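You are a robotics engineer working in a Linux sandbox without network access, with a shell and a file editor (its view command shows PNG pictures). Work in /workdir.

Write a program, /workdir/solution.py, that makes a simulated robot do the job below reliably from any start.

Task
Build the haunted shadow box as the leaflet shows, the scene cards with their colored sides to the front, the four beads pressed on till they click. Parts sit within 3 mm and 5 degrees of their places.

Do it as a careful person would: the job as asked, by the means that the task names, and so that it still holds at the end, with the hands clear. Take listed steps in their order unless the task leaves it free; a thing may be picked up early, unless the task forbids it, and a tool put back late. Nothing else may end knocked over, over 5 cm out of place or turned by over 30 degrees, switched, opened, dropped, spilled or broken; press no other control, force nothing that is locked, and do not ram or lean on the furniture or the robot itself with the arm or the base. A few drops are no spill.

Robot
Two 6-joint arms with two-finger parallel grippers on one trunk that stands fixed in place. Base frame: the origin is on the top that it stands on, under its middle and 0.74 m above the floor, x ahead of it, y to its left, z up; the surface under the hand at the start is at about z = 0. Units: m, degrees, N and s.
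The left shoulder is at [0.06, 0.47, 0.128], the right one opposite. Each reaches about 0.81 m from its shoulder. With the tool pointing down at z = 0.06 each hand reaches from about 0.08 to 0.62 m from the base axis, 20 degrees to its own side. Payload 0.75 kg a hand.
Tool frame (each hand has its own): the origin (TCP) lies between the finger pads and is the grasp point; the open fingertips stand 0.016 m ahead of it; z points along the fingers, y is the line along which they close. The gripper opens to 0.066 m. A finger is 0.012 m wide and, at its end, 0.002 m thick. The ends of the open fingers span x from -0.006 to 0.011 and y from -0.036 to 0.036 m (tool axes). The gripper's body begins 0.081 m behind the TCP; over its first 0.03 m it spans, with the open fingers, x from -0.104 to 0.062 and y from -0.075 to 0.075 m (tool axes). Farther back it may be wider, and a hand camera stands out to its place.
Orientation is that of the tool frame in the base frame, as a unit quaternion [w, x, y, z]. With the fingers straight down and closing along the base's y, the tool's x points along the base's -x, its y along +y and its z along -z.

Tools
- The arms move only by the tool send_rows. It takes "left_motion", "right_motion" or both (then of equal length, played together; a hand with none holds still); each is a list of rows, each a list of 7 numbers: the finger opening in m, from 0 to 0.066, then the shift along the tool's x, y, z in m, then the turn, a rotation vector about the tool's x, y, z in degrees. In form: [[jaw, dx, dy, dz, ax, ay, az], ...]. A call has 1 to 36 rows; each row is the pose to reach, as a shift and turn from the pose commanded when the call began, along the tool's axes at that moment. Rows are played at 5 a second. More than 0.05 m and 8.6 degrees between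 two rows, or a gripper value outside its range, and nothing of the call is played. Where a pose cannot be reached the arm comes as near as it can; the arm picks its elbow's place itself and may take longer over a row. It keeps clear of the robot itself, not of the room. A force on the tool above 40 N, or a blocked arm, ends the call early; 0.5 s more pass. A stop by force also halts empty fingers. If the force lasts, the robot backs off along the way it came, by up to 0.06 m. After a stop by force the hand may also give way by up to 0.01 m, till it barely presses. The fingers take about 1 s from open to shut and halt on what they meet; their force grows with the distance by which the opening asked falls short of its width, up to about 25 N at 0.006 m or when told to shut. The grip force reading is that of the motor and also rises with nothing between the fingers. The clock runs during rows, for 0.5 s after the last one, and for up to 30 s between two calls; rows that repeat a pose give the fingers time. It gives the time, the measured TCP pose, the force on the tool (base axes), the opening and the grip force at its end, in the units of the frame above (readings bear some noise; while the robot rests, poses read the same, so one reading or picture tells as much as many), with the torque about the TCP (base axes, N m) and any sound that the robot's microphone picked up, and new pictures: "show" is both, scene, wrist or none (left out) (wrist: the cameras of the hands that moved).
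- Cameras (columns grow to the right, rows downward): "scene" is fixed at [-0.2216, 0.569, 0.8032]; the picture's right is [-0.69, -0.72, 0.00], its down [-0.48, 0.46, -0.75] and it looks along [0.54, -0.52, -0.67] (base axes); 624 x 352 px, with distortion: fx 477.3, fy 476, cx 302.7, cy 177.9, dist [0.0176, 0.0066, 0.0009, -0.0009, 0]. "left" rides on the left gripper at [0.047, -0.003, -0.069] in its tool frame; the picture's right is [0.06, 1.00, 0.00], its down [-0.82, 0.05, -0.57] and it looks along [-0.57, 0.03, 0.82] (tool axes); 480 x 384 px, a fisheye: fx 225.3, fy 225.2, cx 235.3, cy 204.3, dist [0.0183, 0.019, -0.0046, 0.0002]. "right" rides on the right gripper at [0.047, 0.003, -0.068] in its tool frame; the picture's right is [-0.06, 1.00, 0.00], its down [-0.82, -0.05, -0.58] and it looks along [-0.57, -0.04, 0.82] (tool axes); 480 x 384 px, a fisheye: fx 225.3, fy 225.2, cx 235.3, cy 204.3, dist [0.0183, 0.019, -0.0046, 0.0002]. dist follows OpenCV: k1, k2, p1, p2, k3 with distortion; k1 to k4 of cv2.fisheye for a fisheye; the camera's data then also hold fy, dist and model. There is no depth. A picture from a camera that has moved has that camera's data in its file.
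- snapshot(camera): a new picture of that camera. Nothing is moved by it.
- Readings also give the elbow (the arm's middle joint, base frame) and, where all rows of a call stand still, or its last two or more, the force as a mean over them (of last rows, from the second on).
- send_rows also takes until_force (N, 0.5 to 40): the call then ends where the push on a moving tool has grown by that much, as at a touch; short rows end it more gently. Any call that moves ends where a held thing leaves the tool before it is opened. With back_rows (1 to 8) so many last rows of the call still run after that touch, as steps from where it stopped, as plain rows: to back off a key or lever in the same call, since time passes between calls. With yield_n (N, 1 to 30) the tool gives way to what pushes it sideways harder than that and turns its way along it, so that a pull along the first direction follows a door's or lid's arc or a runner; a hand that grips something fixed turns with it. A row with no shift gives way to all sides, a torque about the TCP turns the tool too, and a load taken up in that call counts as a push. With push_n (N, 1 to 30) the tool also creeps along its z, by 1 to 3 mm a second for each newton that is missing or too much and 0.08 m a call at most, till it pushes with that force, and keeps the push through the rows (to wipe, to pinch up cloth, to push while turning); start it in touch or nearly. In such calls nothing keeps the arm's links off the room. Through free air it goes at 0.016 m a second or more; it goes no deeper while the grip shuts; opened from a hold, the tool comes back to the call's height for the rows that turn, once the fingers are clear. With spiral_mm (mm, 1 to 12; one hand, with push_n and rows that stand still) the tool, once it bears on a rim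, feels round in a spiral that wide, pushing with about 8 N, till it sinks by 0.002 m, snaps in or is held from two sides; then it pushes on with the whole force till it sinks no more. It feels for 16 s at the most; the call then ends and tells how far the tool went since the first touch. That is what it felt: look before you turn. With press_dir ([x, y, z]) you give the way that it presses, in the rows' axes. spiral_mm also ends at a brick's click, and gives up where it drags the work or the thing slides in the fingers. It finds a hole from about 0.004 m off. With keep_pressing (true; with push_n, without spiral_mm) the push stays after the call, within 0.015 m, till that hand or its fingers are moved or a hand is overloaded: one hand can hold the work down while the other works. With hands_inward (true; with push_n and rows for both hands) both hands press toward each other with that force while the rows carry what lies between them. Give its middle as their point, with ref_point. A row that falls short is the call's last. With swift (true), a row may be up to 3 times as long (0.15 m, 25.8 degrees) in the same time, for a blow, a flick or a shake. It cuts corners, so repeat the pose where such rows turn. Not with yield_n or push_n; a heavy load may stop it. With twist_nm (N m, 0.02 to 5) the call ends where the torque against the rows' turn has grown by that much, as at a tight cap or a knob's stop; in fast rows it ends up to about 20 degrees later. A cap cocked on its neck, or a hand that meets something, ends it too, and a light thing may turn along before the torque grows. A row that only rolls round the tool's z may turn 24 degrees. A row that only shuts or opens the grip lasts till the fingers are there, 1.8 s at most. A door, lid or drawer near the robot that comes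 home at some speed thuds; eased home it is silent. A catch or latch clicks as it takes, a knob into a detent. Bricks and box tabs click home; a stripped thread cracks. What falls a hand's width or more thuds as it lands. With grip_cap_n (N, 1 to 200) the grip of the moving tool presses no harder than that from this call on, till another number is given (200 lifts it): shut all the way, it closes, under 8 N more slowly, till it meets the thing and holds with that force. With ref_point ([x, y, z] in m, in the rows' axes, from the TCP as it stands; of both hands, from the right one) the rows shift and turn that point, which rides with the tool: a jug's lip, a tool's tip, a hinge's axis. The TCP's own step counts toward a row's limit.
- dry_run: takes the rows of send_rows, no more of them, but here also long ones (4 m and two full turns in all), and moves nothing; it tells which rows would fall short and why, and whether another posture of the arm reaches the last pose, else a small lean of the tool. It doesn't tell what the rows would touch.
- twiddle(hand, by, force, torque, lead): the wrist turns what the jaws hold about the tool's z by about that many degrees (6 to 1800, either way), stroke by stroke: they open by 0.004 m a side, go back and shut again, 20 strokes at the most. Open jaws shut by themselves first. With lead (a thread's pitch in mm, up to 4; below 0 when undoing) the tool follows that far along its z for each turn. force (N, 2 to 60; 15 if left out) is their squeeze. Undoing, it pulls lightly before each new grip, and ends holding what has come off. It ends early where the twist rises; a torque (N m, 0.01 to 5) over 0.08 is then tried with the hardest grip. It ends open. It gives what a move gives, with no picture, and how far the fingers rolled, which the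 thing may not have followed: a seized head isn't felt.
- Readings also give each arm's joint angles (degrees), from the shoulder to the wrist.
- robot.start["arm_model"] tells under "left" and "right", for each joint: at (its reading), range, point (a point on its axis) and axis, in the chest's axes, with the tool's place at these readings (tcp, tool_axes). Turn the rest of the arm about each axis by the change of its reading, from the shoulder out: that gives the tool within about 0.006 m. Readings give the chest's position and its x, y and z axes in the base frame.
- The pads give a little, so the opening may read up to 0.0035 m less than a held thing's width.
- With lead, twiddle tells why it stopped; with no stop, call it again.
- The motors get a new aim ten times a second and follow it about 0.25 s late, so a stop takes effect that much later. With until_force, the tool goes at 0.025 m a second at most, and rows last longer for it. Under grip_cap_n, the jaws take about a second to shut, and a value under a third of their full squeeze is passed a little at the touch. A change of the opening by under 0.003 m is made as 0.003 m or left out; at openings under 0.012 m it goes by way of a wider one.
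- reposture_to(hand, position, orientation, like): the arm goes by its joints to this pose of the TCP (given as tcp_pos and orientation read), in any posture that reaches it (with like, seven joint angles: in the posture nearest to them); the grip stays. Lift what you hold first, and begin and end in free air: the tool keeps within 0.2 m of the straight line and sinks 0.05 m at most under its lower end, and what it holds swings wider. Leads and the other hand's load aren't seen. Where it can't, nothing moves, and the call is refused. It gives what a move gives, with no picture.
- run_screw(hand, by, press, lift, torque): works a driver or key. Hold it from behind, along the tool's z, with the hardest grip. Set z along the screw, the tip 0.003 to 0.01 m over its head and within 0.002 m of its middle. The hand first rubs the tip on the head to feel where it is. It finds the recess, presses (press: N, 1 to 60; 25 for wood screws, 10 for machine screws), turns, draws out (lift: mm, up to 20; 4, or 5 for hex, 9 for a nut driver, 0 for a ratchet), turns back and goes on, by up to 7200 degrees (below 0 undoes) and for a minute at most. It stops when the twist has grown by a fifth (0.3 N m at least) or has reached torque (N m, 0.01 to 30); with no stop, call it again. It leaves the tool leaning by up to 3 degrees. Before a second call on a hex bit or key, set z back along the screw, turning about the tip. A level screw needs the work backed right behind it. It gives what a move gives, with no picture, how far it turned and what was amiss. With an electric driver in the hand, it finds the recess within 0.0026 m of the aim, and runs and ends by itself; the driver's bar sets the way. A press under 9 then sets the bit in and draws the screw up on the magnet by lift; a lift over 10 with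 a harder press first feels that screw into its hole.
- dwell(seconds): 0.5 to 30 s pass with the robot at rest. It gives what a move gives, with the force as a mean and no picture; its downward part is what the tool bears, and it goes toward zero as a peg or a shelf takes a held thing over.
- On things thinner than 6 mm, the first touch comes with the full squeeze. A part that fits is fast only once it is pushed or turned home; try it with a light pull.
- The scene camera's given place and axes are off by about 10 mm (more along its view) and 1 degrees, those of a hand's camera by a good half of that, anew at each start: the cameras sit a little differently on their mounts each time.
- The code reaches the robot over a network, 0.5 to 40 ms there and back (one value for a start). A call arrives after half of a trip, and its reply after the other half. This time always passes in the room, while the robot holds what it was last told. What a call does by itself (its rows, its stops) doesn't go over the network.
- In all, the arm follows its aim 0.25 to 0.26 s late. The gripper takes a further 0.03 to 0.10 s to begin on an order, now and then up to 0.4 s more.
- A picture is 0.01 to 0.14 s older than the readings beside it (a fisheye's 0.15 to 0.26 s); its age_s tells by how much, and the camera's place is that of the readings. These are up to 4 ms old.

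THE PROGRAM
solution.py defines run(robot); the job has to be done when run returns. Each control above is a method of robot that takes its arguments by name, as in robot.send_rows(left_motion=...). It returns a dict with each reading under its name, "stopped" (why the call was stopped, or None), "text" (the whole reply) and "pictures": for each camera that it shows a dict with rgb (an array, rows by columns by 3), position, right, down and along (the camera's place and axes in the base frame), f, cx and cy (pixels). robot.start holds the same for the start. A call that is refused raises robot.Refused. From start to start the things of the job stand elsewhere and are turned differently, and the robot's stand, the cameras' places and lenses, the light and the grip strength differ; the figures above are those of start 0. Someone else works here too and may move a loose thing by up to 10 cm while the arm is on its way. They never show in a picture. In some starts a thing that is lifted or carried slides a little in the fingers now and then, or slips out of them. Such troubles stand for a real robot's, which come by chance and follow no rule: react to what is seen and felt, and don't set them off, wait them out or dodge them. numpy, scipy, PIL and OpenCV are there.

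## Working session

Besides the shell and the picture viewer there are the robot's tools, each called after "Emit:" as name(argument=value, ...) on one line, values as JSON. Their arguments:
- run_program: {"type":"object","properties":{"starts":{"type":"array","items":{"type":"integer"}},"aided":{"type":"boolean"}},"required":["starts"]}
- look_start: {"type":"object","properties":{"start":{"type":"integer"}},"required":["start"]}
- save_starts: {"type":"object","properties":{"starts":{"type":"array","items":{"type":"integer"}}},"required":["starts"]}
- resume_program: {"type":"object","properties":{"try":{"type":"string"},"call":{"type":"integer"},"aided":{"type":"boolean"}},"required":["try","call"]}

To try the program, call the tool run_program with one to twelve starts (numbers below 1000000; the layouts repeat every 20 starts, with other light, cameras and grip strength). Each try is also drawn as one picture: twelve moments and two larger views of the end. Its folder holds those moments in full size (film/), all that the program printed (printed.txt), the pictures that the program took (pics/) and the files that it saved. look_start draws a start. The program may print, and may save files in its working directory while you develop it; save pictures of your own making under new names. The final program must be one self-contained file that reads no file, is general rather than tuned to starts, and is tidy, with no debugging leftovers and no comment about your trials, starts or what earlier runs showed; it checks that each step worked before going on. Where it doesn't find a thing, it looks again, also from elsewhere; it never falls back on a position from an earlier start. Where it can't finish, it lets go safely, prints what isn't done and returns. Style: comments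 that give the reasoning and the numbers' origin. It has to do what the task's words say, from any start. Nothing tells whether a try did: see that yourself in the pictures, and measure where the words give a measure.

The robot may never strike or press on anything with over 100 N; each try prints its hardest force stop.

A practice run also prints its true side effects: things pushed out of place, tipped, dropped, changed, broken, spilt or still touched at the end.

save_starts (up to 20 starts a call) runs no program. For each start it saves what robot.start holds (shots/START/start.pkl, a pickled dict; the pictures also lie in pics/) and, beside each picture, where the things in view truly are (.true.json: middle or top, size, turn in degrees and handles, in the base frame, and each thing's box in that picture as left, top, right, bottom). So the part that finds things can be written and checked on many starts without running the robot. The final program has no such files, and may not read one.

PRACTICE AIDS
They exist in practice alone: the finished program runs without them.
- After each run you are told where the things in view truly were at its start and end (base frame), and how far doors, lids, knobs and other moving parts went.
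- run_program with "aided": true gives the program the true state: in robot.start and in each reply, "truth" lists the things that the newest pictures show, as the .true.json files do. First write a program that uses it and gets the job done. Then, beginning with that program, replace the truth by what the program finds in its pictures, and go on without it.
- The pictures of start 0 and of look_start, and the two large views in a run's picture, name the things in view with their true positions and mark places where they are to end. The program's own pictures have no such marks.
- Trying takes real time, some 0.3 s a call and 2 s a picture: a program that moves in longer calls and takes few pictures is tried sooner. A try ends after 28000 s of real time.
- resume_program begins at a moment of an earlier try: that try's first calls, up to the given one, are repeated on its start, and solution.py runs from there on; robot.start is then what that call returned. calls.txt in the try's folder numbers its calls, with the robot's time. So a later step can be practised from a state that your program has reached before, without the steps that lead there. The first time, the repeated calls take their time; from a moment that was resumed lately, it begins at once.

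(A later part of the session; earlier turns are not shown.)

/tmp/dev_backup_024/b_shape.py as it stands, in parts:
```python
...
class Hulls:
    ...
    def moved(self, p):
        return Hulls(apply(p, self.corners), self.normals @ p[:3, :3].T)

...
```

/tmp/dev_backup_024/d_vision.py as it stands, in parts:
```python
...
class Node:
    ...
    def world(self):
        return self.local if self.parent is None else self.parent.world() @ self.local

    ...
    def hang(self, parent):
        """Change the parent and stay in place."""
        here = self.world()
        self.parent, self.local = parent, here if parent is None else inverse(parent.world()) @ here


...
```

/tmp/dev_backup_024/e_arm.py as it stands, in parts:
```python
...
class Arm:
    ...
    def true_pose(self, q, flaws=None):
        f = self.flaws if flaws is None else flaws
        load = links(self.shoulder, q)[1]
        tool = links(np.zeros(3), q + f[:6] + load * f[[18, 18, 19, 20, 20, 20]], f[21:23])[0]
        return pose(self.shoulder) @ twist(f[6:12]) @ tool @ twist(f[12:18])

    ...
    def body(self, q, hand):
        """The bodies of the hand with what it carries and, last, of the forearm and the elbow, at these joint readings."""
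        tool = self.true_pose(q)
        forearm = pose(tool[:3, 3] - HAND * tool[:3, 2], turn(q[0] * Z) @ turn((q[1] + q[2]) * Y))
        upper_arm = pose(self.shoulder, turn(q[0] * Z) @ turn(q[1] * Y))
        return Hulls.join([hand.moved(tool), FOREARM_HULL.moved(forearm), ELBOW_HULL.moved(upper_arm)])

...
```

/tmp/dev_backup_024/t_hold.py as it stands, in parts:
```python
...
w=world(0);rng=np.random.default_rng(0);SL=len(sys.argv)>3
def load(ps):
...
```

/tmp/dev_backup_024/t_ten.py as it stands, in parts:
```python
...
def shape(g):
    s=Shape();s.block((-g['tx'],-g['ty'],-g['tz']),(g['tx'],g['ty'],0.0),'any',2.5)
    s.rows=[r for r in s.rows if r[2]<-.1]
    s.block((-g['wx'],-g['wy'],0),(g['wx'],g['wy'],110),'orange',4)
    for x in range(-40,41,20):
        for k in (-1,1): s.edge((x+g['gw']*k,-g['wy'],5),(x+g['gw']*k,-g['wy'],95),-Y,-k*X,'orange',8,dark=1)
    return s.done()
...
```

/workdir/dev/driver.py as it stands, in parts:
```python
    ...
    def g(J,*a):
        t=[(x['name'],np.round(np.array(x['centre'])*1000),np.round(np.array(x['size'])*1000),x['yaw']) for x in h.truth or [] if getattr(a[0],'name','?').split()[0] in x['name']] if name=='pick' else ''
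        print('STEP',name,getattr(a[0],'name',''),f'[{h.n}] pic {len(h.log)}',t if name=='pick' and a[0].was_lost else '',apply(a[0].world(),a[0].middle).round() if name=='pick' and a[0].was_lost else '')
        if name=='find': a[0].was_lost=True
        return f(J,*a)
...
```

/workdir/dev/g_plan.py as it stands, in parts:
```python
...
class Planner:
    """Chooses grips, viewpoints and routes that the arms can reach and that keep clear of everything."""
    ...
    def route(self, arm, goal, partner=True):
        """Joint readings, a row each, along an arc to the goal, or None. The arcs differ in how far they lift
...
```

```bash
cd /workdir; for s in 11 6 8; do echo "== $s"; grep -B5 -A5 "no free route" runs/025_start$s/dbg.txt | grep -v "^      " | cut -c1-110; done; grep -B8 -A8 "thud" runs/025_start6/dbg.txt | grep -v "^      " | cut -c1-150
```

```text
== 11
  [175] t=302.2 left rows 7 at [272.8  70.3 306.8] err [-0.94 -0.46  0.31] rot 0.35 F [ 2.8 -4.   0. ] jaw 24.
  [176] t=305.7 right rows 9 at [203.1  -6.8 182.2] err [ 0.57 -0.27 -0.13] rot 0.29 F [-1.7 -4.4 -0.2] jaw 37
  [177] fit pics [57] base:0.66/29 wall:1.00/3 roof:0.97/40 pumpkin:1.00/5
  [178] t=309.2 right rows 14 at [218.9   1.2  96.4] err [ 0.29 -0.02  0.44] rot 0.21 F [-1.5 -5.6  0. ] jaw 3
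  [179] t=313.6 left rows 16 at [344.6 365.4 283.2] err [-1.19 -1.01 -0.87] rot 0.17 F [-1.  -0.1 -2.8] jaw 66
ghost: there is no free route for the left arm
  [181] t=317.4 right rows 4 at [218.7   1.6  96.1] err [0.27 0.55 0.03] rot 0.2 F [ 1.5  7.  -0.2] jaw 37.6 
  [182] t=320.3 left rows 11 at [268.4 142.5 186.5] err [-0.2   0.52 -0.81] rot 0.43 F [-0.5 -0.6  1.8] jaw 66
  [183] fit pics [58] base:0.91/169 roof:0.96/134 pumpkin:1.00/6
  [184] t=321.9 left rows 4 at [254.7 123.3 178.6] err [ 0.43 -0.05 -0.28] rot 0.29 F [ 1.4 -0.8  1.7] jaw 66.
== 6
  [208] t=348.4 left rows 7 at [275.6  11.9 301.6] err [-1.09 -0.49  1.07] rot 0.5 F [ 3.6 -4.1  0.7] jaw 23.7
  [210] t=358.1 right rows 36 at [169.7 -31.3 196.7] err [0.63 1.03 0.29] rot 0.09 F [-0.8 -5.7 -2.8] jaw 35.8
  [211] fit pics [64] base:0.97/93 roof:0.90/21 pumpkin:1.00/18
  [212] t=360.2 right rows 7 at [202.8  19.3  92.1] err [ 0.98 -0.69 -0.49] rot 0.22 F [-0.5 -6.6  0.1] jaw 35
  [213] t=364.9 left rows 17 at [347.6 362.9 282.6] err [-0.61  0.07 -1.28] rot 0.17 F [-0.1 -1.1 -3.4] jaw 65
ghost: there is no free route for the left arm
  [215] t=368.7 right rows 4 at [202.4  18.9  92.3] err [ 0.41 -0.98 -0.01] rot 0.23 F [-0.4 -1.8 -0.6] jaw 35
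  [217] t=379.2 left rows 45 at [ 84.9 120.5 159.3] err [-0.54  0.04 -0.48] rot 0.28 F [ 1.8  3.2 -1. ] jaw 65
  [219] fit pics [65, 66] base:0.91/206 wall:1.00/4 roof:0.80/15 pumpkin:0.91/33 ghost:0.84/57
--
  [259] t=474.4 left rows 17 at [349.  363.5 284.9] err [0.89 0.87 0.61] rot 0.26 F [ 0.1  0.1 -2. ] jaw 23.7 
  [260] t=478.7 right rows 17 at [137.4   6.8 188.4] err [-0.78 -0.6   0.11] rot 0.15 F [-2.1 -4.8 -0.8] jaw 3
  [261] fit pics [79] base:0.96/53 wall:1.00/18 roof:0.50/4 pumpkin:0.90/29
  [262] t=482.0 right rows 13 at [207.9  19.4  96.6] err [0.34 0.04 0.41] rot 0.17 F [ 2.5  7.  -0.9] jaw 37.8
ghost: there is no free route for the left arm
  [264] t=486.3 right rows 4 at [207.2  19.3  95.3] err [-0.26 -0.02 -1.37] rot 0.15 F [-0.2 -0.5  0.2] jaw 37
  [266] t=496.9 left rows 45 at [ 85.4 120.6 159.8] err [-0.16  0.16 -0.01] rot 0.28 F [ 1.9  3.6 -0.2] jaw 65
  [268] fit pics [80, 81] base:0.90/358 wall:0.75/16 roof:0.97/30 pumpkin:0.97/68 ghost:0.87/126
== 8
  [178] t=310.7 right rows 26 at [214.6 -60.8 201.8] err [-0.97  0.15 -0.95] rot 0.42 F [-0.8 -5.1 -2. ] jaw 3
  [179] fit pics [55] base:0.95/82 roof:0.84/90 pumpkin:1.00/32
  [180] t=312.9 right rows 7 at [229.    7.2  94.6] err [0.76 0.23 1.08] rot 0.39 F [ 0.5 -1.3  1.3] jaw 36.8 
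  [181] t=317.6 left rows 17 at [351.  363.9 283.4] err [-0.7  -0.53 -0.3 ] rot 0.3 F [-0.3 -1.1 -2.4] jaw 66.
ghost: there is no free route for the left arm
  [183] t=321.4 right rows 4 at [229.3   6.6  92.2] err [ 0.6   0.23 -0.21] rot 0.26 F [-0.7  1.9  1.6] jaw 36
  [185] t=331.6 left rows 43 at [135.  113.6 178.8] err [-0.18 -1.23 -1.05] rot 0.05 F [ 0.6 -0.6  1.3] jaw 66
  [186] fit pics [56] base:0.91/198 roof:0.85/72 pumpkin:0.58/12
  [187] t=333.4 left rows 5 at [117.4 109.4 144.3] err [-0.14  1.15 -0.71] rot 0.24 F [ 0.9  3.1 -0.6] jaw 66.
  [189] fit pics [57, 58] base:0.94/247 roof:0.67/15 pumpkin:0.96/46 ghost:0.73/59
STEP pick cat [292] pic 90  
  [294] t=528.2 right rows 37 at [ 250.1 -265.1  116.9] err [-0.97  0.02  0.05] rot 0.27 F [ 0.3 -0.1  2.1] jaw 65.6 
  [295] fit pics [90] tray:1.00/43 candle:1.00/35 bead:0.94/31 bead:0.97/33 bat:0.88/56 cat:0.96/28
  [296] t=530.2 right rows 5 at [ 259.3 -264.3   83.7] err [-0.6   0.74  0.56] rot 0.33 F [-0.9 -0.1  2.7] jaw 28.8 
  [297] t=531.9 right rows 5 at [ 266.7 -265.3   58.9] err [-0.2  -0.39 -0.21] rot 0.44 F [-1.2  0.8  1.3] jaw 28.8 
grip cat 18.599999999999998 19.2 33.5
  [299] t=535.0 right rows 6 at [ 266.4 -265.5   79.6] err [-0.47  0.1  -1.07] rot 0.19 F [-0.3 -0.1 -2.2] jaw 18.6 contact
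[300] send_rows: None | right joints allow a turn about the tool's z of: [260.0, -80.0] heard: thud 
  [300] t=540.5 right rows 20 at [195.3 -83.9 103. ] err [1.7  0.17 0.39] rot 0.36 F [ 0.1 -0.8  0.7] jaw 18.6 
  [302] t=552.2 left rows 47 at [147.5  15.9 176.7] err [ 0.21 -0.41  0.78] rot 0.42 F [-0.8 -0.8  1.3] jaw 65.9 
  [303] fit pics [91] base:0.93/177 wall:1.00/68 roof:0.84/38 pumpkin:0.88/32 ghost:0.97/34
  [304] t=553.9 left rows 5 at [142.6  16.9 117.5] err [-0.44  0.02 -0.24] rot 0.64 F [-0.7 -1.2  0.8] jaw 65.9 
  [306] fit pics [92, 93] base:0.90/176 wall:0.95/95 roof:0.97/38 pumpkin:0.87/47 ghost:0.85/101 cat:0.73/51
```

```bash
cd /workdir/dev; grep -n "^ *30[0-1]\|^ *299" ../runs/025_start6/calls.txt | cut -c1-300; grep -l thud ../runs/02[0-5]*/dbg.txt ../runs/019*/dbg.txt | tr '\n' ' '; cat > t_x5.py <<'E'
from t_hold import *
L=pickle.load(open('../runs/025_start6/log.pkl','rb'));M=pickle.load(open('../runs/025_start6/moves.pkl','rb'))
for i in (88,89,90,91,92,93,96):
    print(i,L[i]['call'],[(t['name'][:9],np.round(np.array(t['centre'])*1000).tolist()) for t in L[i]['truth'] if any(k in t['name'] for k in('bead','base','roof','bat','ghost','pump','cat'))])
m=[m for m in M if m['n']==300][0];print(m['q0'],m['goal'],m['q'])
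E
python3 t_x5.py
```

```text
299:299 535.0 s send_rows
300:300 540.5 s send_rows
301:301 549.3 s send_rows
../runs/022_start0/dbg.txt ../runs/022_start1/dbg.txt ../runs/022_start2/dbg.txt ../runs/022_start3/dbg.txt ../runs/023_start10/dbg.txt ../runs/023_start11/dbg.txt ../runs/023_start4/dbg.txt ../runs/023_start5/dbg.txt ../runs/023_start6/dbg.txt ../runs/023_start7/dbg.txt ../runs/023_start8/dbg.txt ../runs/023_start9/dbg.txt ../runs/025_start6/dbg.txt 88 291 [('shadow bo', [296.0, -38.0, 73.0]), ('battery c', [356.0, -400.0, 41.0]), ('battery c', [424.0, -399.0, 41.0]), ('shadow bo', [296.0, -38.0, 146.0]), ('ghost fig', [215.0, 20.0, 35.0]), ('pumpkin f', [211.0, -32.0, 33.0]), ('cat figur', [282.0, -263.0, 34.0]), ('bat figur', [284.0, -394.0, 27.0]), ('cap bead', [230.0, -210.0, 28.0])]
89 292 [('shadow bo', [296.0, -38.0, 73.0]), ('battery c', [356.0, -400.0, 41.0]), ('battery c', [424.0, -399.0, 41.0]), ('shadow bo', [296.0, -38.0, 146.0]), ('ghost fig', [215.0, 20.0, 35.0]), ('pumpkin f', [211.0, -32.0, 33.0]), ('cat figur', [282.0, -263.0, 34.0]), ('bat figur', [284.0, -394.0, 27.0]), ('cap bead', [230.0, -210.0, 28.0])]
90 295 [('shadow bo', [296.0, -38.0, 73.0]), ('battery c', [356.0, -400.0, 41.0]), ('battery c', [424.0, -399.0, 41.0]), ('shadow bo', [296.0, -38.0, 146.0]), ('ghost fig', [215.0, 20.0, 35.0]), ('pumpkin f', [211.0, -32.0, 33.0]), ('cat figur', [282.0, -263.0, 34.0]), ('bat figur', [284.0, -394.0, 27.0]), ('cap bead', [230.0, -210.0, 28.0])]
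91 303 [('shadow bo', [296.0, -38.0, 73.0]), ('battery c', [356.0, -400.0, 41.0]), ('battery c', [424.0, -399.0, 41.0]), ('shadow bo', [296.0, -38.0, 146.0]), ('ghost fig', [215.0, 20.0, 35.0]), ('pumpkin f', [211.0, -32.0, 33.0]), ('cat figur', [209.0, -83.0, 74.0]), ('bat figur', [284.0, -394.0, 27.0]), ('cap bead', [230.0, -210.0, 28.0])]
92 305 [('shadow bo', [296.0, -38.0, 73.0]), ('battery c', [356.0, -400.0, 41.0]), ('battery c', [424.0, -399.0, 41.0]), ('shadow bo', [296.0, -38.0, 146.0]), ('ghost fig', [215.0, 20.0, 35.0]), ('pumpkin f', [211.0, -32.0, 33.0]), ('cat figur', [209.0, -83.0, 74.0]), ('bat figur', [284.0, -394.0, 27.0]), ('cap bead', [230.0, -210.0, 28.0])]
93 306 [('shadow bo', [296.0, -38.0, 73.0]), ('battery c', [356.0, -400.0, 41.0]), ('battery c', [424.0, -399.0, 41.0]), ('shadow bo', [296.0, -38.0, 146.0]), ('ghost fig', [215.0, 20.0, 35.0]), ('pumpkin f', [211.0, -32.0, 33.0]), ('cat figur', [209.0, -83.0, 74.0]), ('bat figur', [284.0, -394.0, 27.0]), ('cap bead', [230.0, -210.0, 28.0])]
96 318 [('shadow bo', [296.0, -38.0, 73.0]), ('battery c', [356.0, -400.0, 41.0]), ('battery c', [424.0, -399.0, 41.0]), ('shadow bo', [296.0, -38.0, 146.0]), ('ghost fig', [215.0, 20.0, 35.0]), ('pumpkin f', [211.0, -32.0, 33.0]), ('cat figur', [207.0, -83.0, 37.0]), ('bat figur', [284.0, -394.0, 27.0]), ('cap bead', [230.0, -210.0, 28.0])]
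[  53.9  -10.1  133.5  -18.8   46.6 -116.6] [ 78.9  12.8 100.3 -18.9  64.6 -90.3] [ 78.6  12.7 100.2 -18.8  64.5 -90.2]
```

```bash
cd /workdir/dev; cat > t_x5.py <<'E'
from t_hold import *
L=pickle.load(open('../runs/025_start6/log.pkl','rb'));M=pickle.load(open('../runs/025_start6/moves.pkl','rb'));S=pickle.load(open('../runs/025_start6/cp_16.pkl','rb'))
m=[m for m in M if m['n']==300][0];vs=load([L[92],L[93]]);arm=w.right;part=w.parts[16];part.hang(arm.pinch);arm.held=part;arm.opening=18.6
for a,s in zip(w.arms,S['arms']): a.flaws=s['flaws']
w.left.q=[m for m in M if m['n']<300 and m['hand']=='left'][-1]['q'];w.left.opening=66;print(w.left.true_pose(w.left.q)[:3,3])
arm.q=m['q0'];P=Planner(w);path=P.route(arm,m['goal']);print(len(path),m['rows'])
for q in np.vstack([arm.q,path]):
    b=arm.body(q,arm.load());g=sorted((round(b.gap(n.shape.hulls.moved(n.world())),1),n.name) for n in w.things if n is not part)
    print(arm.true_pose(q)[:3,3],g[:2],round(b.gap(w.room),1),round(b.gap(w.left.body(w.left.q,w.left.load())),1))
E
python3 t_x5.py; grep -i "thud" -B3 -A3 ../runs/025_start6/printed.txt | head
```

```text
[ 85.2 120.6 159.7]
21 20
[ 266.3 -265.6   79.5] [(np.float64(4.5), 'tray'), (np.float64(40.9), 'bead')] 20.5 268.7
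[ 262.4 -269.    80.4] [(np.float64(5.3), 'tray'), (np.float64(36.7), 'bead')] 18.6 266.8
[ 256.1 -273.5   83.1] [(np.float64(7.6), 'tray'), (np.float64(29.1), 'bead')] 16.8 262.3
[ 251.7 -272.7   89.4] [(np.float64(13.4), 'tray'), (np.float64(22.8), 'bead')] 20.0 262.0
[ 247.1 -272.    95.8] [(np.float64(16.2), 'bead'), (np.float64(19.4), 'tray')] 23.4 264.4
[ 242.2 -271.5  102.3] [(np.float64(10.2), 'bead'), (np.float64(25.7), 'tray')] 26.7 266.9
[ 237.1 -271.   108.9] [(np.float64(14.1), 'bead'), (np.float64(32.1), 'tray')] 30.1 269.5
[ 231.5 -269.9  115.9] [(np.float64(21.0), 'bead'), (np.float64(33.8), 'bead')] 34.0 271.8
[ 224.  -264.1  124.9] [(np.float64(30.1), 'bead'), (np.float64(42.1), 'bead')] 40.5 261.2
[ 210.1 -246.   138. ] [(np.float64(43.3), 'bead'), (np.float64(45.4), 'bead')] 52.5 226.5
[ 191.3 -223.4  147.7] [(np.float64(53.1), 'bead'), (np.float64(58.0), 'roof')] 61.1 207.1
[ 166.4 -207.3  156.7] [(np.float64(62.1), 'bead'), (np.float64(63.0), 'roof')] 62.5 181.9
[ 142.2 -197.8  162.6] [(np.float64(68.0), 'bead'), (np.float64(71.1), 'roof')] 63.2 165.8
[ 137.6 -192.8  158.5] [(np.float64(63.7), 'bead'), (np.float64(69.7), 'roof')] 63.7 173.2
[ 140.2 -188.4  152.1] [(np.float64(61.1), 'bead'), (np.float64(63.3), 'roof')] 64.3 181.9
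[ 147.8 -172.2  145.9] [(np.float64(54.8), 'bead'), (np.float64(58.9), 'roof')] 66.3 178.4
[ 156.5 -153.3  139. ] [(np.float64(49.3), 'roof'), (np.float64(51.2), 'bead')] 67.8 166.9
[ 165.6 -134.7  131. ] [(np.float64(35.0), 'roof'), (np.float64(41.9), 'base')] 64.0 150.1
[ 175.1 -116.5  122. ] [(np.float64(23.6), 'roof'), (np.float64(28.2), 'base')] 59.5 128.8
[185.  -98.7 112. ] [(np.float64(15.3), 'roof'), (np.float64(20.3), 'base')] 39.5 103.7
[191.  -88.3 105.4] [(np.float64(11.8), 'roof'), (np.float64(15.8), 'base')] 45.0 94.0
[193.6 -84.1 102.6] [(np.float64(10.4), 'roof'), (np.float64(13.9), 'base')] 46.6 92.4
```

View /workdir/runs/025_start6/film.png

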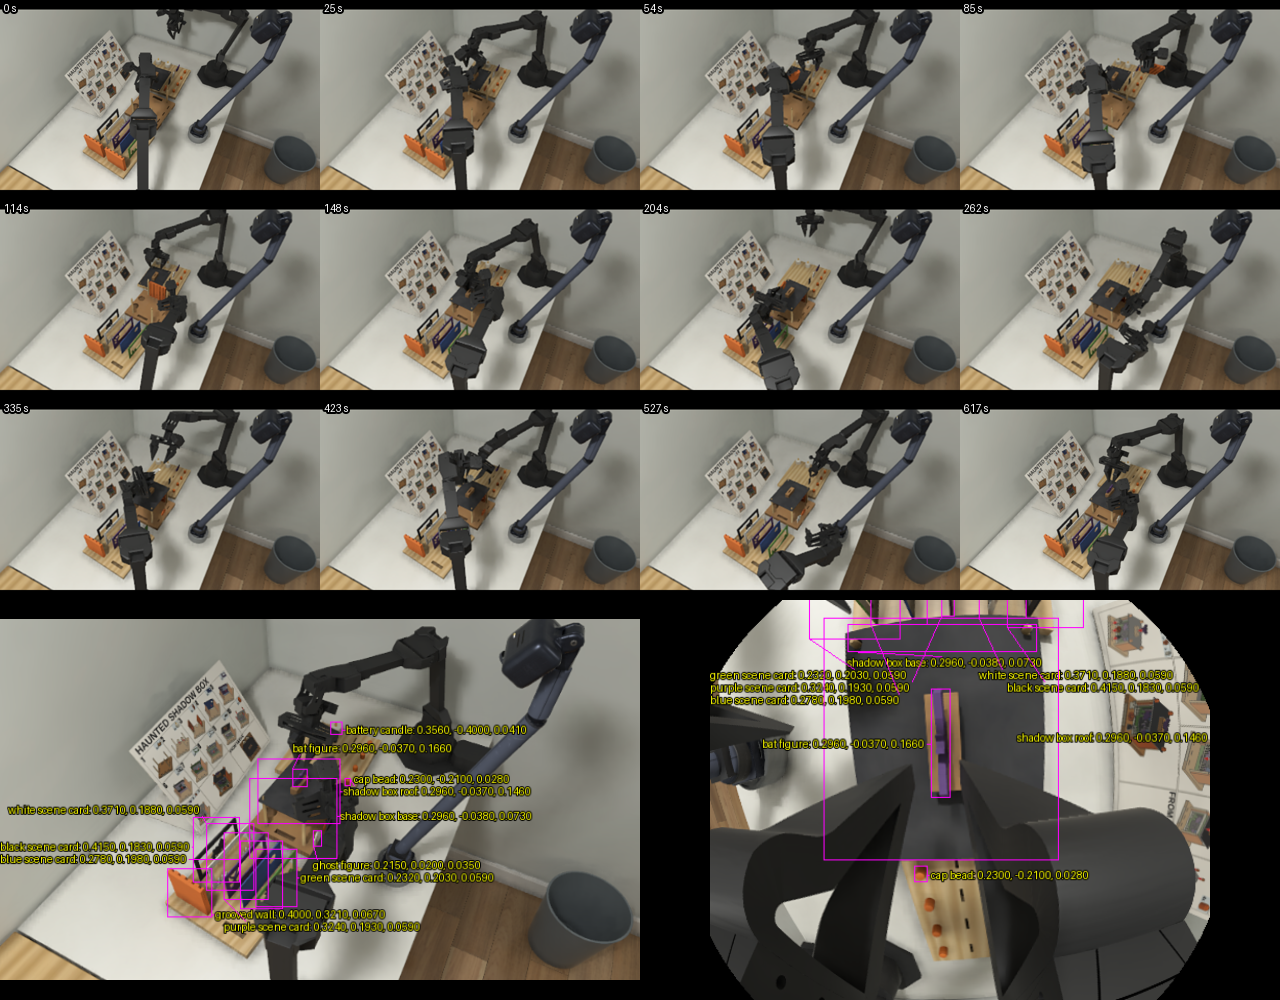

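```bash
cd /workdir && wc -l dev/*.py dev/head.txt | tail -40 && cat dev/head.txt && cat dev/use.sh && cat dev/build.py
```

```text
    47 dev/t_bead.py
    29 dev/t_bias.py
    15 dev/t_c.py
    15 dev/t_crop.py
     7 dev/t_fig.py
    28 dev/t_find.py
    19 dev/t_fine.py
    34 dev/t_finger.py
    15 dev/t_held.py
    43 dev/t_hold.py
    47 dev/t_hold2.py
    10 dev/t_hull.py
    11 dev/t_insp.py
    10 dev/t_leaf.py
    26 dev/t_leaf2.py
    20 dev/t_lie.py
    12 dev/t_moved.py
    20 dev/t_near.py
    20 dev/t_paint.py
    24 dev/t_plan.py
     8 dev/t_pump.py
    50 dev/t_rack.py
    17 dev/t_sag.py
     7 dev/t_sheet.py
    23 dev/t_slide.py
    25 dev/t_ten.py
    37 dev/t_tray.py
    19 dev/t_tray2.py
    23 dev/t_true.py
    43 dev/t_wall.py
    24 dev/t_why.py
    23 dev/t_x.py
    17 dev/t_x2.py
    26 dev/t_x3.py
    26 dev/t_x4.py
     9 dev/t_x5.py
     8 dev/t_zoom.py
     7 dev/taps.py
     9 dev/head.txt
  3590 total
"""Builds the haunted shadow box."""

from contextlib import suppress

import cv2
import numpy as np
from scipy.linalg import block_diag
from scipy.spatial.transform import Rotation

# use.sh ONLY DROPS [RESUME]
sed "s|^ONLY=None|ONLY=$1|; s|^DROPS={}|DROPS=$2|; s|^RESUME=None|RESUME=${3:-None}|" /workdir/dev/driver.py > /workdir/solution.py
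import re,sys
D='/workdir/dev/'
head=open(D+'head.txt').read()
body=[]
for f in ('a_geom','b_shape','c_parts','d_vision','e_arm','f_world','g_plan','h_job'):
    lines=[l for l in open(D+f+'.py').read().split('\n') if not re.match(r'(from|import) ',l) and not re.match(r'\s*print\("(grip|hover|probe|rocked|seen|end|press|slid|dbg)"',l)]
    body.append('\n'.join(lines).strip('\n'))
open(sys.argv[1] if len(sys.argv)>1 else '/workdir/solution.py','w').write(head+'\n\n\n'.join(body)+'\n')
```

```bash
cd /workdir && sed -n 1,420p dev/h_job.py
```

```text
from contextlib import suppress
from g_plan import *

# How far a part may have slid in the fingers (tool axes): a little, or a lot.
SLIDES = np.array([(5, 0.3, 5, 1.5, 7, 1.5), (9, 0.3, 9, 2, 35, 2)])


class Job:
    def __init__(self, robot):
        self.world = World(robot)
        self.plan = Planner(self.world)
        self.eyes, self.watch, self.to_do = [], None, list(self.world.parts)

    # ---- Moving about

    def travel(self, arm, goal, jaw=None, wary=False, alone=False):
        """Go to joint readings by a free route. Unless this arm is to move alone, the other is parked if it bars
        the way. A wary arm looks whether the base still stands where it stood before it dips below the pins near it."""
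        if jaw is not None:
            arm.jaw = jaw
        if arm.adrift:
            arm.anchor_command()
        path = self.plan.route(arm, goal)
        if path is None and not alone and self.plan.route(arm, goal, partner=False) is not None:
            self.park(arm.other, alone=True)
            path = self.plan.route(arm, goal)
        if path is None:
            raise Setback(f"there is no free route for the {arm.name} arm")
        arm.nudge, path = np.eye(4), np.vstack([arm.q, path])
        if wary:
            zone, hand = Hulls(box((-205, -200, 0), (205, 200, PIN_TOP + 5))).moved(self.world.base.local), arm.load()
            entry = next((k for k, q in enumerate(path) if arm.body(q, hand).gap(zone) < 0), 0)
            if entry > 2:
                self.go_along(arm, np.vstack([arm.q, self.plan.rows(arm, path[:entry])]))
                self.look([arm], self.world.base)
                path = np.vstack([arm.q, self.plan.rows(arm, path[entry - 1:])])
        self.go_along(arm, path)

    @staticmethod
    def go_along(arm, path):
        try:
            arm.follow(path[1:])
        except Setback:
            reached = np.abs(path - arm.q).max(1).argmin()
            arm.retreat = [arm.true_pose(q) for q in path[max(reached - 3, 0):max(reached, 1)][::-1]]
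            raise

    def park(self, arm, alone=False):
        goal = np.array([-20 * arm.side, -14, 95, 0, 90, np.clip(arm.q[5], -90, 90)])
        if np.abs(goal - arm.q)[:5].max() > 5:
            self.travel(arm, goal, alone=alone)

    def join(self, arm, goal, wary=False):
        """Bring an open hand to the other, which stays where it is: by way of its parking place if need be."""
        arm.jaw = OPEN
        if self.plan.route(arm, goal) is None:
            self.park(arm, alone=True)
        self.travel(arm, goal, OPEN, wary, alone=True)

    def make_room(self, arm, qs, hand):
        """Park the other arm if it is in the way of these postures."""
        other = arm.other.body(arm.other.q, arm.other.load())
        if min(arm.body(q, hand).gap(other) for q in qs) < SAFE_GAP:
            self.park(arm.other)

    @staticmethod
    def withdraw(arm):
        poses, arm.retreat = arm.retreat, []
        if poses:
            arm.move(*poses, step=9, free=False)

    # ---- Looking

    def survey(self):
        """Find the three boards. The different turns of the hands bring out the arms' flaws."""
        w, seen = self.world, []
        for arm, place, heading, lean, boards in (
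                (w.left, (340, 230, 270), 0, 10, [w.rack]), (w.right, (330, -300, 260), 0, 5, [w.tray]),
                (w.right, (330, -300, 190), 60, 0, [w.tray]), (w.right, (320, -120, 230), 70, 10, [w.base]),
                (w.left, (320, 200, 220), -80, 0, [w.rack]), (w.left, (320, 30, 240), -40, 25, [w.base]),
                (w.left, (250, 130, 210), -120, 0, [w.base, w.rack]), (w.right, (250, -200, 200), -40, 0, [w.base, w.tray])):
            outward = turn(lean * unit(np.cross(place - arm.shoulder, Z)))
            goal = arm.solve(arm.leaning(pose(place, outward @ turn(heading * Z) @ DOWN)))
            self.make_room(arm, [goal], arm.hand_hulls(OPEN))
            self.travel(arm, goal, OPEN)
            views = w.views(arm)
            seen += [board for board in boards if w.look(views, board)]
        for board in w.boards:
            if board not in seen:
                self.find_board(board)
        w.room = Hulls.join([room_hulls(), leaflet_hulls(min(w.rack.local[0, 3] + 155, w.tray.local[0, 3] + 170))])

    def overlook(self, point, eyes, size=120, ranges=(320,)):
        """A free hand's view from above of a place of that size, from another side than before."""
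        points = point + np.array([(x, y, 0) for x in (-1, 0, 1) for y in (-1, 0, 1)]) * size / 2
        for arm in sorted((arm for arm in self.world.arms if not arm.held), key=lambda a: norm(a.shoulder - point)):
            self.park(arm.other)
            goal = self.plan.vantage(arm, points, [Hulls(box(point - size / 2, point + size / 2))], ranges, (45, 60, 80), eyes)
            if goal is not None:
                self.travel(arm, goal, OPEN)
                eyes.append(arm.camera.world()[:3, 3])
                return self.world.views(arm)
        return []

    def find_board(self, board):
        eyes, middle = [], board.local[:3, 3] + DECK * Z
        for aside in (0 * X, 0 * X, 70 * Y, -70 * Y, -70 * X):
            views = self.overlook(middle + aside, eyes)
            fit = views and self.world.look(views, board)
            if fit and fit.support()[1] > 100:
                return
        raise Setback(f"the {board.name} cannot be found")

    def look(self, viewers, board=None, part=None, wider=()):
        """Look at a board and a part. If the board has moved, the plans that rest on it are off."""
        before = board and board.local
        fit = self.world.look(self.world.views(*viewers), board, part, wider)
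        if fit is None:
            self.recover()
            self.find_board(board)
        if fit is None or board and norm(twist_of(inverse(before) @ board.local) * [1, 1, 1, 2, 2, 2]) > 7:
            raise Setback(f"the {board.name} has moved")
        return fit

    def shown(self, fit, part):
        return fit.support(part)[0] > 0.5 and colour_match(fit.views, part, self.world.scene) > 0.2

    def still(self, part, *arguments):
        """Such a view for finding a part, fixed in the world so that it keeps its worth when the hand has gone on."""
        views = self.overlook(*arguments)
        for view in views:
            self.world.look([view])
            view.camera = Node("camera", view.camera.world())
            view.cover(apply(self.world.base.local, LETTERING), 0)
            view.heed_only(part.shape.paint[0], self.world.things)
        return views

    def find(self, part):
        """Search for a part from high up, first round where it was last and then ever farther off, and make
        sure of each likely spot from near by."""
        w, last, views, checked = self.world, apply(part.world(), part.middle) * [1, 1, 0] + BOARD * Z, [], []
        patches = [np.array([x, y, BOARD]) for x in (190, 380) for y in (-380, -150, 80, 310)] + [np.array([330, 520, 0])]
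        part.parent = None
        try:
            for patch in [last] + sorted(patches, key=lambda patch: norm(patch - last)):
                eyes = []
                views += [view for _ in range(3 if patch is last else 2) for view in self.still(part, patch, eyes)]
                for spot in [s for s in w.spots(views, part, last)[:len(checked) + 2] if all(norm(s - c) > part.size / 3 for c in checked)][:2]:
                    ranges, sides = np.array([110, 150, 200]) + 0.6 * part.size, []
                    near = [view for _ in range(3) for view in self.still(part, spot, sides, part.size, ranges)]
                    if near and w.identify(near, part, spot):
                        return
                    checked.append(spot)
        finally:
            if part.lost:
                part.local = pose(last - part.middle)
        raise Setback(f"the {part.name} cannot be found")

    def check_hold(self, arm, viewers, board):
        """See how the part sits in the fingers. True if it has slid."""
        part, before = arm.held, arm.pinch.local
        part.doubt = part.doubt + variances(IN_HAND / 3 + arm.grip.swivel / 2)
        fit = self.look(viewers, board, part, [variances(slide + 2 * arm.grip.swivel) for slide in SLIDES])
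        if arm.opening < EMPTY or not self.shown(fit, part):
            raise Setback(f"the {part.name} is not seen in the fingers")
        part.doubt = fit.covariance[-6:, -6:]
        print("slid", twist_of(inverse(before) @ arm.pinch.local))
        return norm(twist_of(inverse(before) @ arm.pinch.local)) > 4

    def look_across(self, arm):
        """Check a hold with the other hand's camera. A part slides between the pads, so that shows best from
        the side of one of them. True if it has slid."""
        part, watcher = arm.held, arm.other
        points = apply(part.world(), part.shape.at[::len(part.shape.at) // 25])
        goal = self.plan.vantage(watcher, points, [arm.body(arm.q, arm.load())], elevations=range(-30, 76, 15), along=arm.here()[:3, 1])
        if goal is not None:
            self.join(watcher, goal)
        return self.check_hold(arm, [watcher, arm], None)

    def examine(self, arm):
        """Find out anew how a part sits in the fingers: up in free air, where the other hand sees all of it."""
        goal = arm.solve(arm.leaning(pose((220, 120 * arm.side, 310), DOWN)))
        self.make_room(arm, [goal], arm.load())
        self.travel(arm, goal)
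        arm.pinch.local, arm.held.doubt = pose(PAD), variances(IN_HAND)
        self.look_across(arm)
        arm.held.setbacks = 0

    # ---- Taking parts

    def close_on(self, arm, part, grip):
        """From in front of a part, go in and shut the fingers on it."""
        tool = part.world() @ grip.tool
        arm.retreat = [arm.here()]
        arm.move(back(tool, 25), step=12, jaw=grip.jaw, rest=2)
        arm.settle(back(tool, 25), PAD, within=1.0)
        arm.move(tool, step=7)
        arm.settle(tool, PAD, within=0.9, tries=3)
        if grip.sink:
            arm.press(back(tool, -grip.sink), PAD, 2 * tool[:3, 2])
        arm.set_jaw(0)
        print("grip", part.name, arm.opening, grip.width, arm.reply[arm.name + "_gripper_force"])
        # The pads give, so the opening reads up to 2 mm less than the part's width.
        if not -3 < arm.opening - grip.width < 1.5 or arm.opening < EMPTY:
            arm.set_jaw(grip.jaw)
            raise Setback(f"the fingers missed the {part.name}")
        # The fingers centre the part and turn it square to their pads.
        slide = twist_of(inverse(pose(PAD)) @ inverse(arm.here()) @ tool @ pose(PAD)) * [1, 0, 1, 0.5, 1, 0]
        arm.pinch.local = pose(PAD) @ twist(slide)
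        part.parent, part.local, part.doubt = arm.pinch, inverse(grip.tool @ pose(PAD)), variances(IN_HAND + grip.swivel)
        arm.held, arm.grip, arm.retreat, part.setbacks = part, grip, [], 0

    def stand_off(self, arm, tool):
        """Joint readings in front of a grip from which the open hand sees the part."""
        obstacles, hand = self.plan.obstacles(), arm.hand_hulls(OPEN)
        for distance in (60, 75, 90, 110):
            q = quick_joints(arm, back(tool, distance), 0)
            if q is not None and arm.body(q, hand).gap(obstacles) > 12:
                return q
        return arm.solve(back(tool, 60))

    def drag(self, part):
        """Draw a part that no grip gets at into the open, under the shut fingertips. It is then sought anew."""
        shift, arm, tool, point = self.plan.dragging(part)
        print("dbg drag", shift, arm.name, tool[:3, 3], tool[:3, 2])
        goal = arm.solve(pose(40 * Z) @ tool)
        self.make_room(arm, [goal, arm.solve(pose(shift) @ tool)], arm.hand_hulls(OPEN))
        self.travel(arm, goal, 0)
        arm.retreat, part.lost = [pose(40 * Z) @ tool], True
        arm.move(pose(5 * Z) @ tool, step=7)
        arm.settle(pose(5 * Z) @ tool, point, within=1.0, tries=2)
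        # The arm gives about 0.5 mm per newton, so 3 mm too deep is a light push.
        arm.move(pose(-3 * Z) @ tool, step=3, free=False)
        arm.move(pose(shift - 3 * Z) @ tool, step=5, free=False)
        arm.retreat, part.local = [pose(shift + 40 * Z) @ tool], pose(shift) @ part.world()
        part.parent = None
        self.withdraw(arm)

    def pick(self, part):
        _, arm, grip, _ = self.plan.first_grip(part)
        if grip is None:
            return self.drag(part)
        tool = part.world() @ grip.tool
        goal = self.stand_off(arm, tool)
        self.make_room(arm, [goal, arm.solve(tool)], arm.hand_hulls(OPEN))
        self.travel(arm, goal, OPEN)
        before = part.local
        if not self.shown(self.look([arm], part.parent, part, [9 * part.doubt]), part):
            part.local, part.lost = before, True
            raise Setback(f"the {part.name} is not where it was")
        way = self.plan.way_out(part)
        self.close_on(arm, part, grip)
        arm.move(way[1] @ inverse(way[0]) @ arm.here(), step=5, free=False)

    def hand_over(self, giver, at, grip):
        taker, part = giver.other, giver.held
        goal = giver.solve(at @ giver.grasp())
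        self.make_room(giver, [goal], giver.load())
        self.travel(giver, goal)
        if self.look_across(giver):
            raise Setback(f"the {part.name} has slid in the fingers")
        self.join(taker, taker.solve(back(part.world() @ grip.tool, 70)))
        self.look([taker, giver], None, part)
        self.close_on(taker, part, grip)
        giver.held, giver.retreat = None, [back(giver.here(), 50)]
        giver.set_jaw(min(giver.grip.jaw + 6, OPEN))
        self.withdraw(giver)

    # ---- Seating parts

    def offset(self, part, angle=0):
        """Where the part's tip is from where it belongs, and how the part is turned, in the seat's axes."""
        seat = self.world.base.world() @ part.seat @ pose(part.tip, turn(angle * Z))
        return twist_of(inverse(seat) @ part.world() @ pose(part.tip))

    def misfit(self, part):
        """How far the part is off its seat sideways and upward, and how far it is turned."""
        offset = min((self.offset(part, angle) for angle in part.turns), key=lambda o: abs(o[5]))
        return norm(offset[:2]), offset[2], norm(offset[3:5 if len(part.turns) > 1 else 6])

    def aim(self, arm, angle, shift, tilt=(0, 0, 0)):
        """The tool's pose that puts the held part's tip at a shift from where it belongs."""
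        part = arm.held
        seat = self.world.base.world() @ part.seat @ pose(rotation=turn(angle * Z))
        return seat @ pose(part.tip + shift, turn(tilt)) @ pose(-part.tip) @ arm.grasp()

    def bring(self, arm):
        """Carry the held part to just over its seat, with the other hand's camera watching."""
        w, part, watcher = self.world, arm.held, arm.other
        _, angle, gate = self.plan.seating(arm, part, arm.grasp(), arm.grip.jaw)
        way = lambda k: self.plan.way_in(part, angle, gate)[k] @ arm.grasp()
        qs = [arm.solve(way(k)) for k in range(3)] + [arm.solve(back(way(2), 45))]
        bodies = [arm.body(q, arm.load()) for q in qs]
        saved, arm.tool.local = arm.here(), way(1)
        low = part.shape.at[part.shape.at[:, 2] < part.tip[2] + 14]
        low = apply(part.world(), part.tip + (low - part.tip) * 1.1 - 3 * Z)[::max(1, len(low) // 30)]
        goal = self.plan.vantage(watcher, low, bodies, taken=self.eyes)
        arm.tool.local = saved
        self.make_room(arm, qs, arm.load())
        self.travel(arm, qs[0], wary=True)
        viewers = [arm]
        if goal is not None:
            self.eyes.append(apply(watcher.true_pose(goal), watcher.camera.local[:3, 3]))
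            self.join(watcher, goal, wary=True)
            viewers = [watcher, arm]
        if self.check_hold(arm, viewers, w.base):
            self.eyes = self.eyes[:-1]
            raise Setback(f"the {part.name} has slid in the fingers")
        arm.settle(way(0), apply(inverse(arm.grasp()), part.tip), within=1.2, tries=3)
        arm.retreat = [way(1), way(0)]
        arm.move(way(1), step=5)
        return angle, viewers

    def tap_in(self, arm, angle, viewers):
        """Lower the part past its rim. The arm scatters by about as much as a tenon has play, and a part that
        bears on the rim doesn't slide, so it is lifted and tried anew, on a spiral of places."""
        part = arm.held
        for k in range(12):
            # A tap that misses can turn a part that is held by its edges by ten degrees between the pads.
            swung = k > 0 and arm.grip.swivel.any()
            if swung or k % 4 == 0 and (k or part.play < 1):
                arm.move(self.aim(arm, angle, (part.depth + 5 + 7 * swung) * Z), step=3, free=False)
                part.doubt = part.doubt + variances([0, 0, 0, 0, 5 * swung, 0])
                self.check_hold(arm, viewers, self.world.base)
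            aside = 0.4 * np.sqrt(k) * turn(137.5 * k * Z) @ Y
            aim = lambda sunk, tilt=(0, 0, 0): self.aim(arm, angle, aside + (part.depth - sunk) * Z, tilt)
            sunk = lambda: part.depth - self.offset(part, angle)[2]
            arm.move(aim(-3), step=3, free=False)
            arm.settle(aim(-3), apply(inverse(arm.grasp()), part.tip), within=0.6 * part.play, tries=3)
            print("hover", self.offset(part, angle))
            arm.move(aim(4.5), step=2, free=False)
            print("probe", self.offset(part, angle))
            if 1 < sunk() < 3.2:
                # It has caught where the taper ends; rocking frees it.
                arm.move(aim(4.5, (1.5, 1, 0.7)), aim(5, (-1.5, -1, -0.7)), aim(5.5), step=3, free=False)
                print("rocked", self.offset(part, angle))
            if sunk() >= 3.2:
                return
        raise Setback(f"the {part.name} does not go in")

    def seat(self, arm):
        w, part = self.world, arm.held
        angle, viewers = self.bring(arm)
        snaps = arm.snaps
        self.tap_in(arm, angle, viewers)
        # A part that catches turns in the fingers unfelt, so a long way down is begun with a look.
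        for height in [part.depth - 10] * (part.depth - part.drop > 30) + [part.drop - 1] * 2:
            arm.move(self.aim(arm, angle, height * Z), step=5, free=False)
            self.check_hold(arm, viewers, w.base)
            aside, high, turned = self.misfit(part)
            print("seen", self.offset(part, angle))
            if aside > 2 + part.play or high > part.depth - 3.5 or turned > 5:
                raise Setback(f"the {part.name} has caught on the way in")
            if high < part.drop + 2.5:
                break
        arm.relax()
        arm.retreat = [back(arm.here(), 45)]
        arm.set_jaw(arm.grip.jaw)
        arm.held, part.parent, part.local, part.clicked = None, w.base, part.seat @ pose(rotation=turn(angle * Z)), arm.snaps > snaps
        self.withdraw(arm)
        self.check_seat(part, viewers)

    def check_seat(self, part, viewers):
        """Look at a part that has been let go, from elsewhere if these hands see too little of it."""
        part.doubt, eyes = variances([0.7, 0.7, 1.5, 1, 1, 1]), []
        wider = [variances([2, 2, 3 + part.drop / 2, 3, 3, 2])]
        for _ in range(3):
            before = part.local
            fit = self.look(viewers, self.world.base, part, wider)
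            print("end", self.offset(part), fit.support(part), colour_match(fit.views, part, self.world.scene))
            if self.shown(fit, part) and fit.support(part)[1] >= 12:
                self.watch = viewers[-1]
                return
            part.local, arm = before, viewers[0]
            eyes.append(arm.camera.world()[:3, 3])
            goal = self.plan.vantage(arm, apply(part.world(), part.shape.at[part.shape.at[:, 2] > 10][::3]),
                                     [arm.other.body(arm.other.q, arm.other.load())], taken=eyes)
            if goal is not None:
                self.travel(arm, goal, OPEN)
        part.lost = True
        raise Setback(f"the {part.name} is not in its place")

    def push_home(self, part):
        """Push on a part with the shut fingertips: a bead, harder each time, until it clicks."""
        pusher = self.plan.pusher(part, apply(part.world(), part.crown), [-3 * Z, 25 * Z], self.watch)
        if pusher is None:
            raise Setback(f"no fingertip gets at the {part.name}")
        arm, tool, point = pusher
        over = lambda height: pose(height * Z) @ tool
        goal = arm.solve(over(25))
        self.make_room(arm, [goal], arm.hand_hulls(OPEN))
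        self.travel(arm, goal, 0)
        arm.retreat, snaps = [over(25)], arm.snaps
        arm.move(over(5), step=7)
        arm.settle(over(5), point, within=0.8, tries=3)
        home = over(-self.misfit(part)[1])
        arm.move(home, step=3, free=False)
        for force in (16, 23, 30) if isinstance(part, Bead) else (6,):
            arm.press(home, point, -force * Z)
            print("press", force, twist_of(inverse(home @ pose(point)) @ arm.here() @ pose(point)), arm.reply[arm.name + "_ft_force"])
            part.clicked = arm.snaps > snaps
            if part.clicked:
                break
        self.withdraw(arm)
        part.local = part.seat.copy()
        if not part.clicked:
            arm.set_jaw(OPEN)
            self.check_seat(part, [arm])

    # ---- The job

    def recover(self):
        """After a setback: notice a part that has left the fingers, and get the hands into free air."""
        for arm in self.world.arms:
            if arm.held:
                arm.set_jaw(0)
                arm.held.setbacks += 1
                if arm.opening < EMPTY:
                    arm.held.hang(None)
                    arm.held.lost, arm.held = True, None
```

```bash
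cd /workdir && sed -n 420,640p dev/h_job.py
```

```text
                    arm.held.lost, arm.held = True, None
            self.withdraw(arm)

    def carry_on(self, arm):
        """Do the next thing for a part in the hand. After repeated setbacks, or before giving up on a grip,
        make sure that it is held as thought."""
        cost, change = self.plan.next_hand(arm)
        if arm.held.setbacks >= (2 if cost < np.inf else 1):
            self.examine(arm)
        elif cost == np.inf:
            self.set_down(arm)
        elif change:
            self.hand_over(arm, *change)
        else:
            self.seat(arm)

    def advance(self, part):
        """Do the next thing that a part needs. False if it needs nothing more."""
        arm = next((arm for arm in self.world.arms if arm.held is part), None)
        aside, high, turned = self.misfit(part)
        entered = part.parent is self.world.base and aside < 2.5 and turned < 4.5 and high < part.depth - 3
        if part.lost:
            self.find(part)
        elif arm:
            self.carry_on(arm)
        elif not entered or high > 2.3 and part.crown is None:
            self.pick(part)
        elif high > 2.3 and not isinstance(part, Bead) or isinstance(part, Bead) and not part.clicked:
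            self.push_home(part)
        else:
            part.local = part.seat.copy()
            return False
        return True

    def persist(self, name, step, *arguments):
        """Repeat a step until it has nothing left to do, and take stock after each setback. Four of a kind
        in a row are enough."""
        setbacks = [None]
        while len(setbacks) <= 24 and (setbacks[-1] is None or setbacks[-4:].count(setbacks[-1]) < 4):
            try:
                if setbacks[-1]:
                    self.recover()
                if not step(*arguments):
                    return
                setbacks.append(None)
            except Setback as setback:
                print(f"{name}: {setback}")
                setbacks.append(str(setback))
        raise Setback(f"{name}: given up")

    def prepare(self):
        for arm in self.world.arms:
            arm.anchor_command()
            arm.find_camera()
        self.persist("survey", self.survey)

    def install(self, part):
        self.eyes = []
        self.persist(part.name, self.advance, part)
        self.to_do.remove(part)

    def inspect(self):
        """Look the finished box over from well away, from the front and from behind, since later work may have
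        disturbed a bead or a figure. The hands stay there."""
        w = self.world
        near = Hulls(box((-165, -160, 0), (165, 160, 240))).moved(w.base.local)
        for arm, x in ((w.right, 90), (w.left, -90)):
            points = apply(w.base.local, [(x, y, 55) for y in range(-60, 61, 20)])
            goal = self.plan.vantage(arm, points, [near, arm.other.body(arm.other.q, arm.other.load())], (240, 280, 320), (30, 45))
            self.park(arm) if goal is None else self.travel(arm, goal, OPEN)
        fit = self.look(w.arms, w.base)
        self.to_do = [part for part in w.beads + w.figures if fit.support(part)[1] >= 20 and fit.support(part)[0] < 0.3]
        for part in list(self.to_do):
            part.lost = True
            self.install(part)

    def set_down(self, arm):
        """Let go of a part just over a free patch of the table."""
        tool = self.plan.resting_place(arm)
        self.travel(arm, arm.solve(pose(40 * Z) @ tool))
        arm.move(tool, step=5, free=False)
        arm.retreat = [back(tool, 45)]
        arm.set_jaw(arm.grip.jaw)
        arm.held.hang(None)
        arm.held.doubt, arm.held = variances(2 * IN_HAND), None
        self.withdraw(arm)

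    def let_go(self):
        for arm in sorted(self.world.arms, key=lambda arm: arm.held is not None):
            if arm.held:
                self.set_down(arm)
            self.park(arm)

    def build(self):
        self.prepare()
        for part in self.world.parts:
            self.install(part)
        self.persist("inspection", self.inspect)


def run(robot):
    job = Job(robot)
    try:
        job.build()
    except Setback as setback:
        print(setback)
        with suppress(Setback):
            job.recover()
            job.persist("letting go", job.let_go)
    print("Not done: " + ", ".join(part.name for part in job.to_do) if job.to_do else "The shadow box is built.")
```

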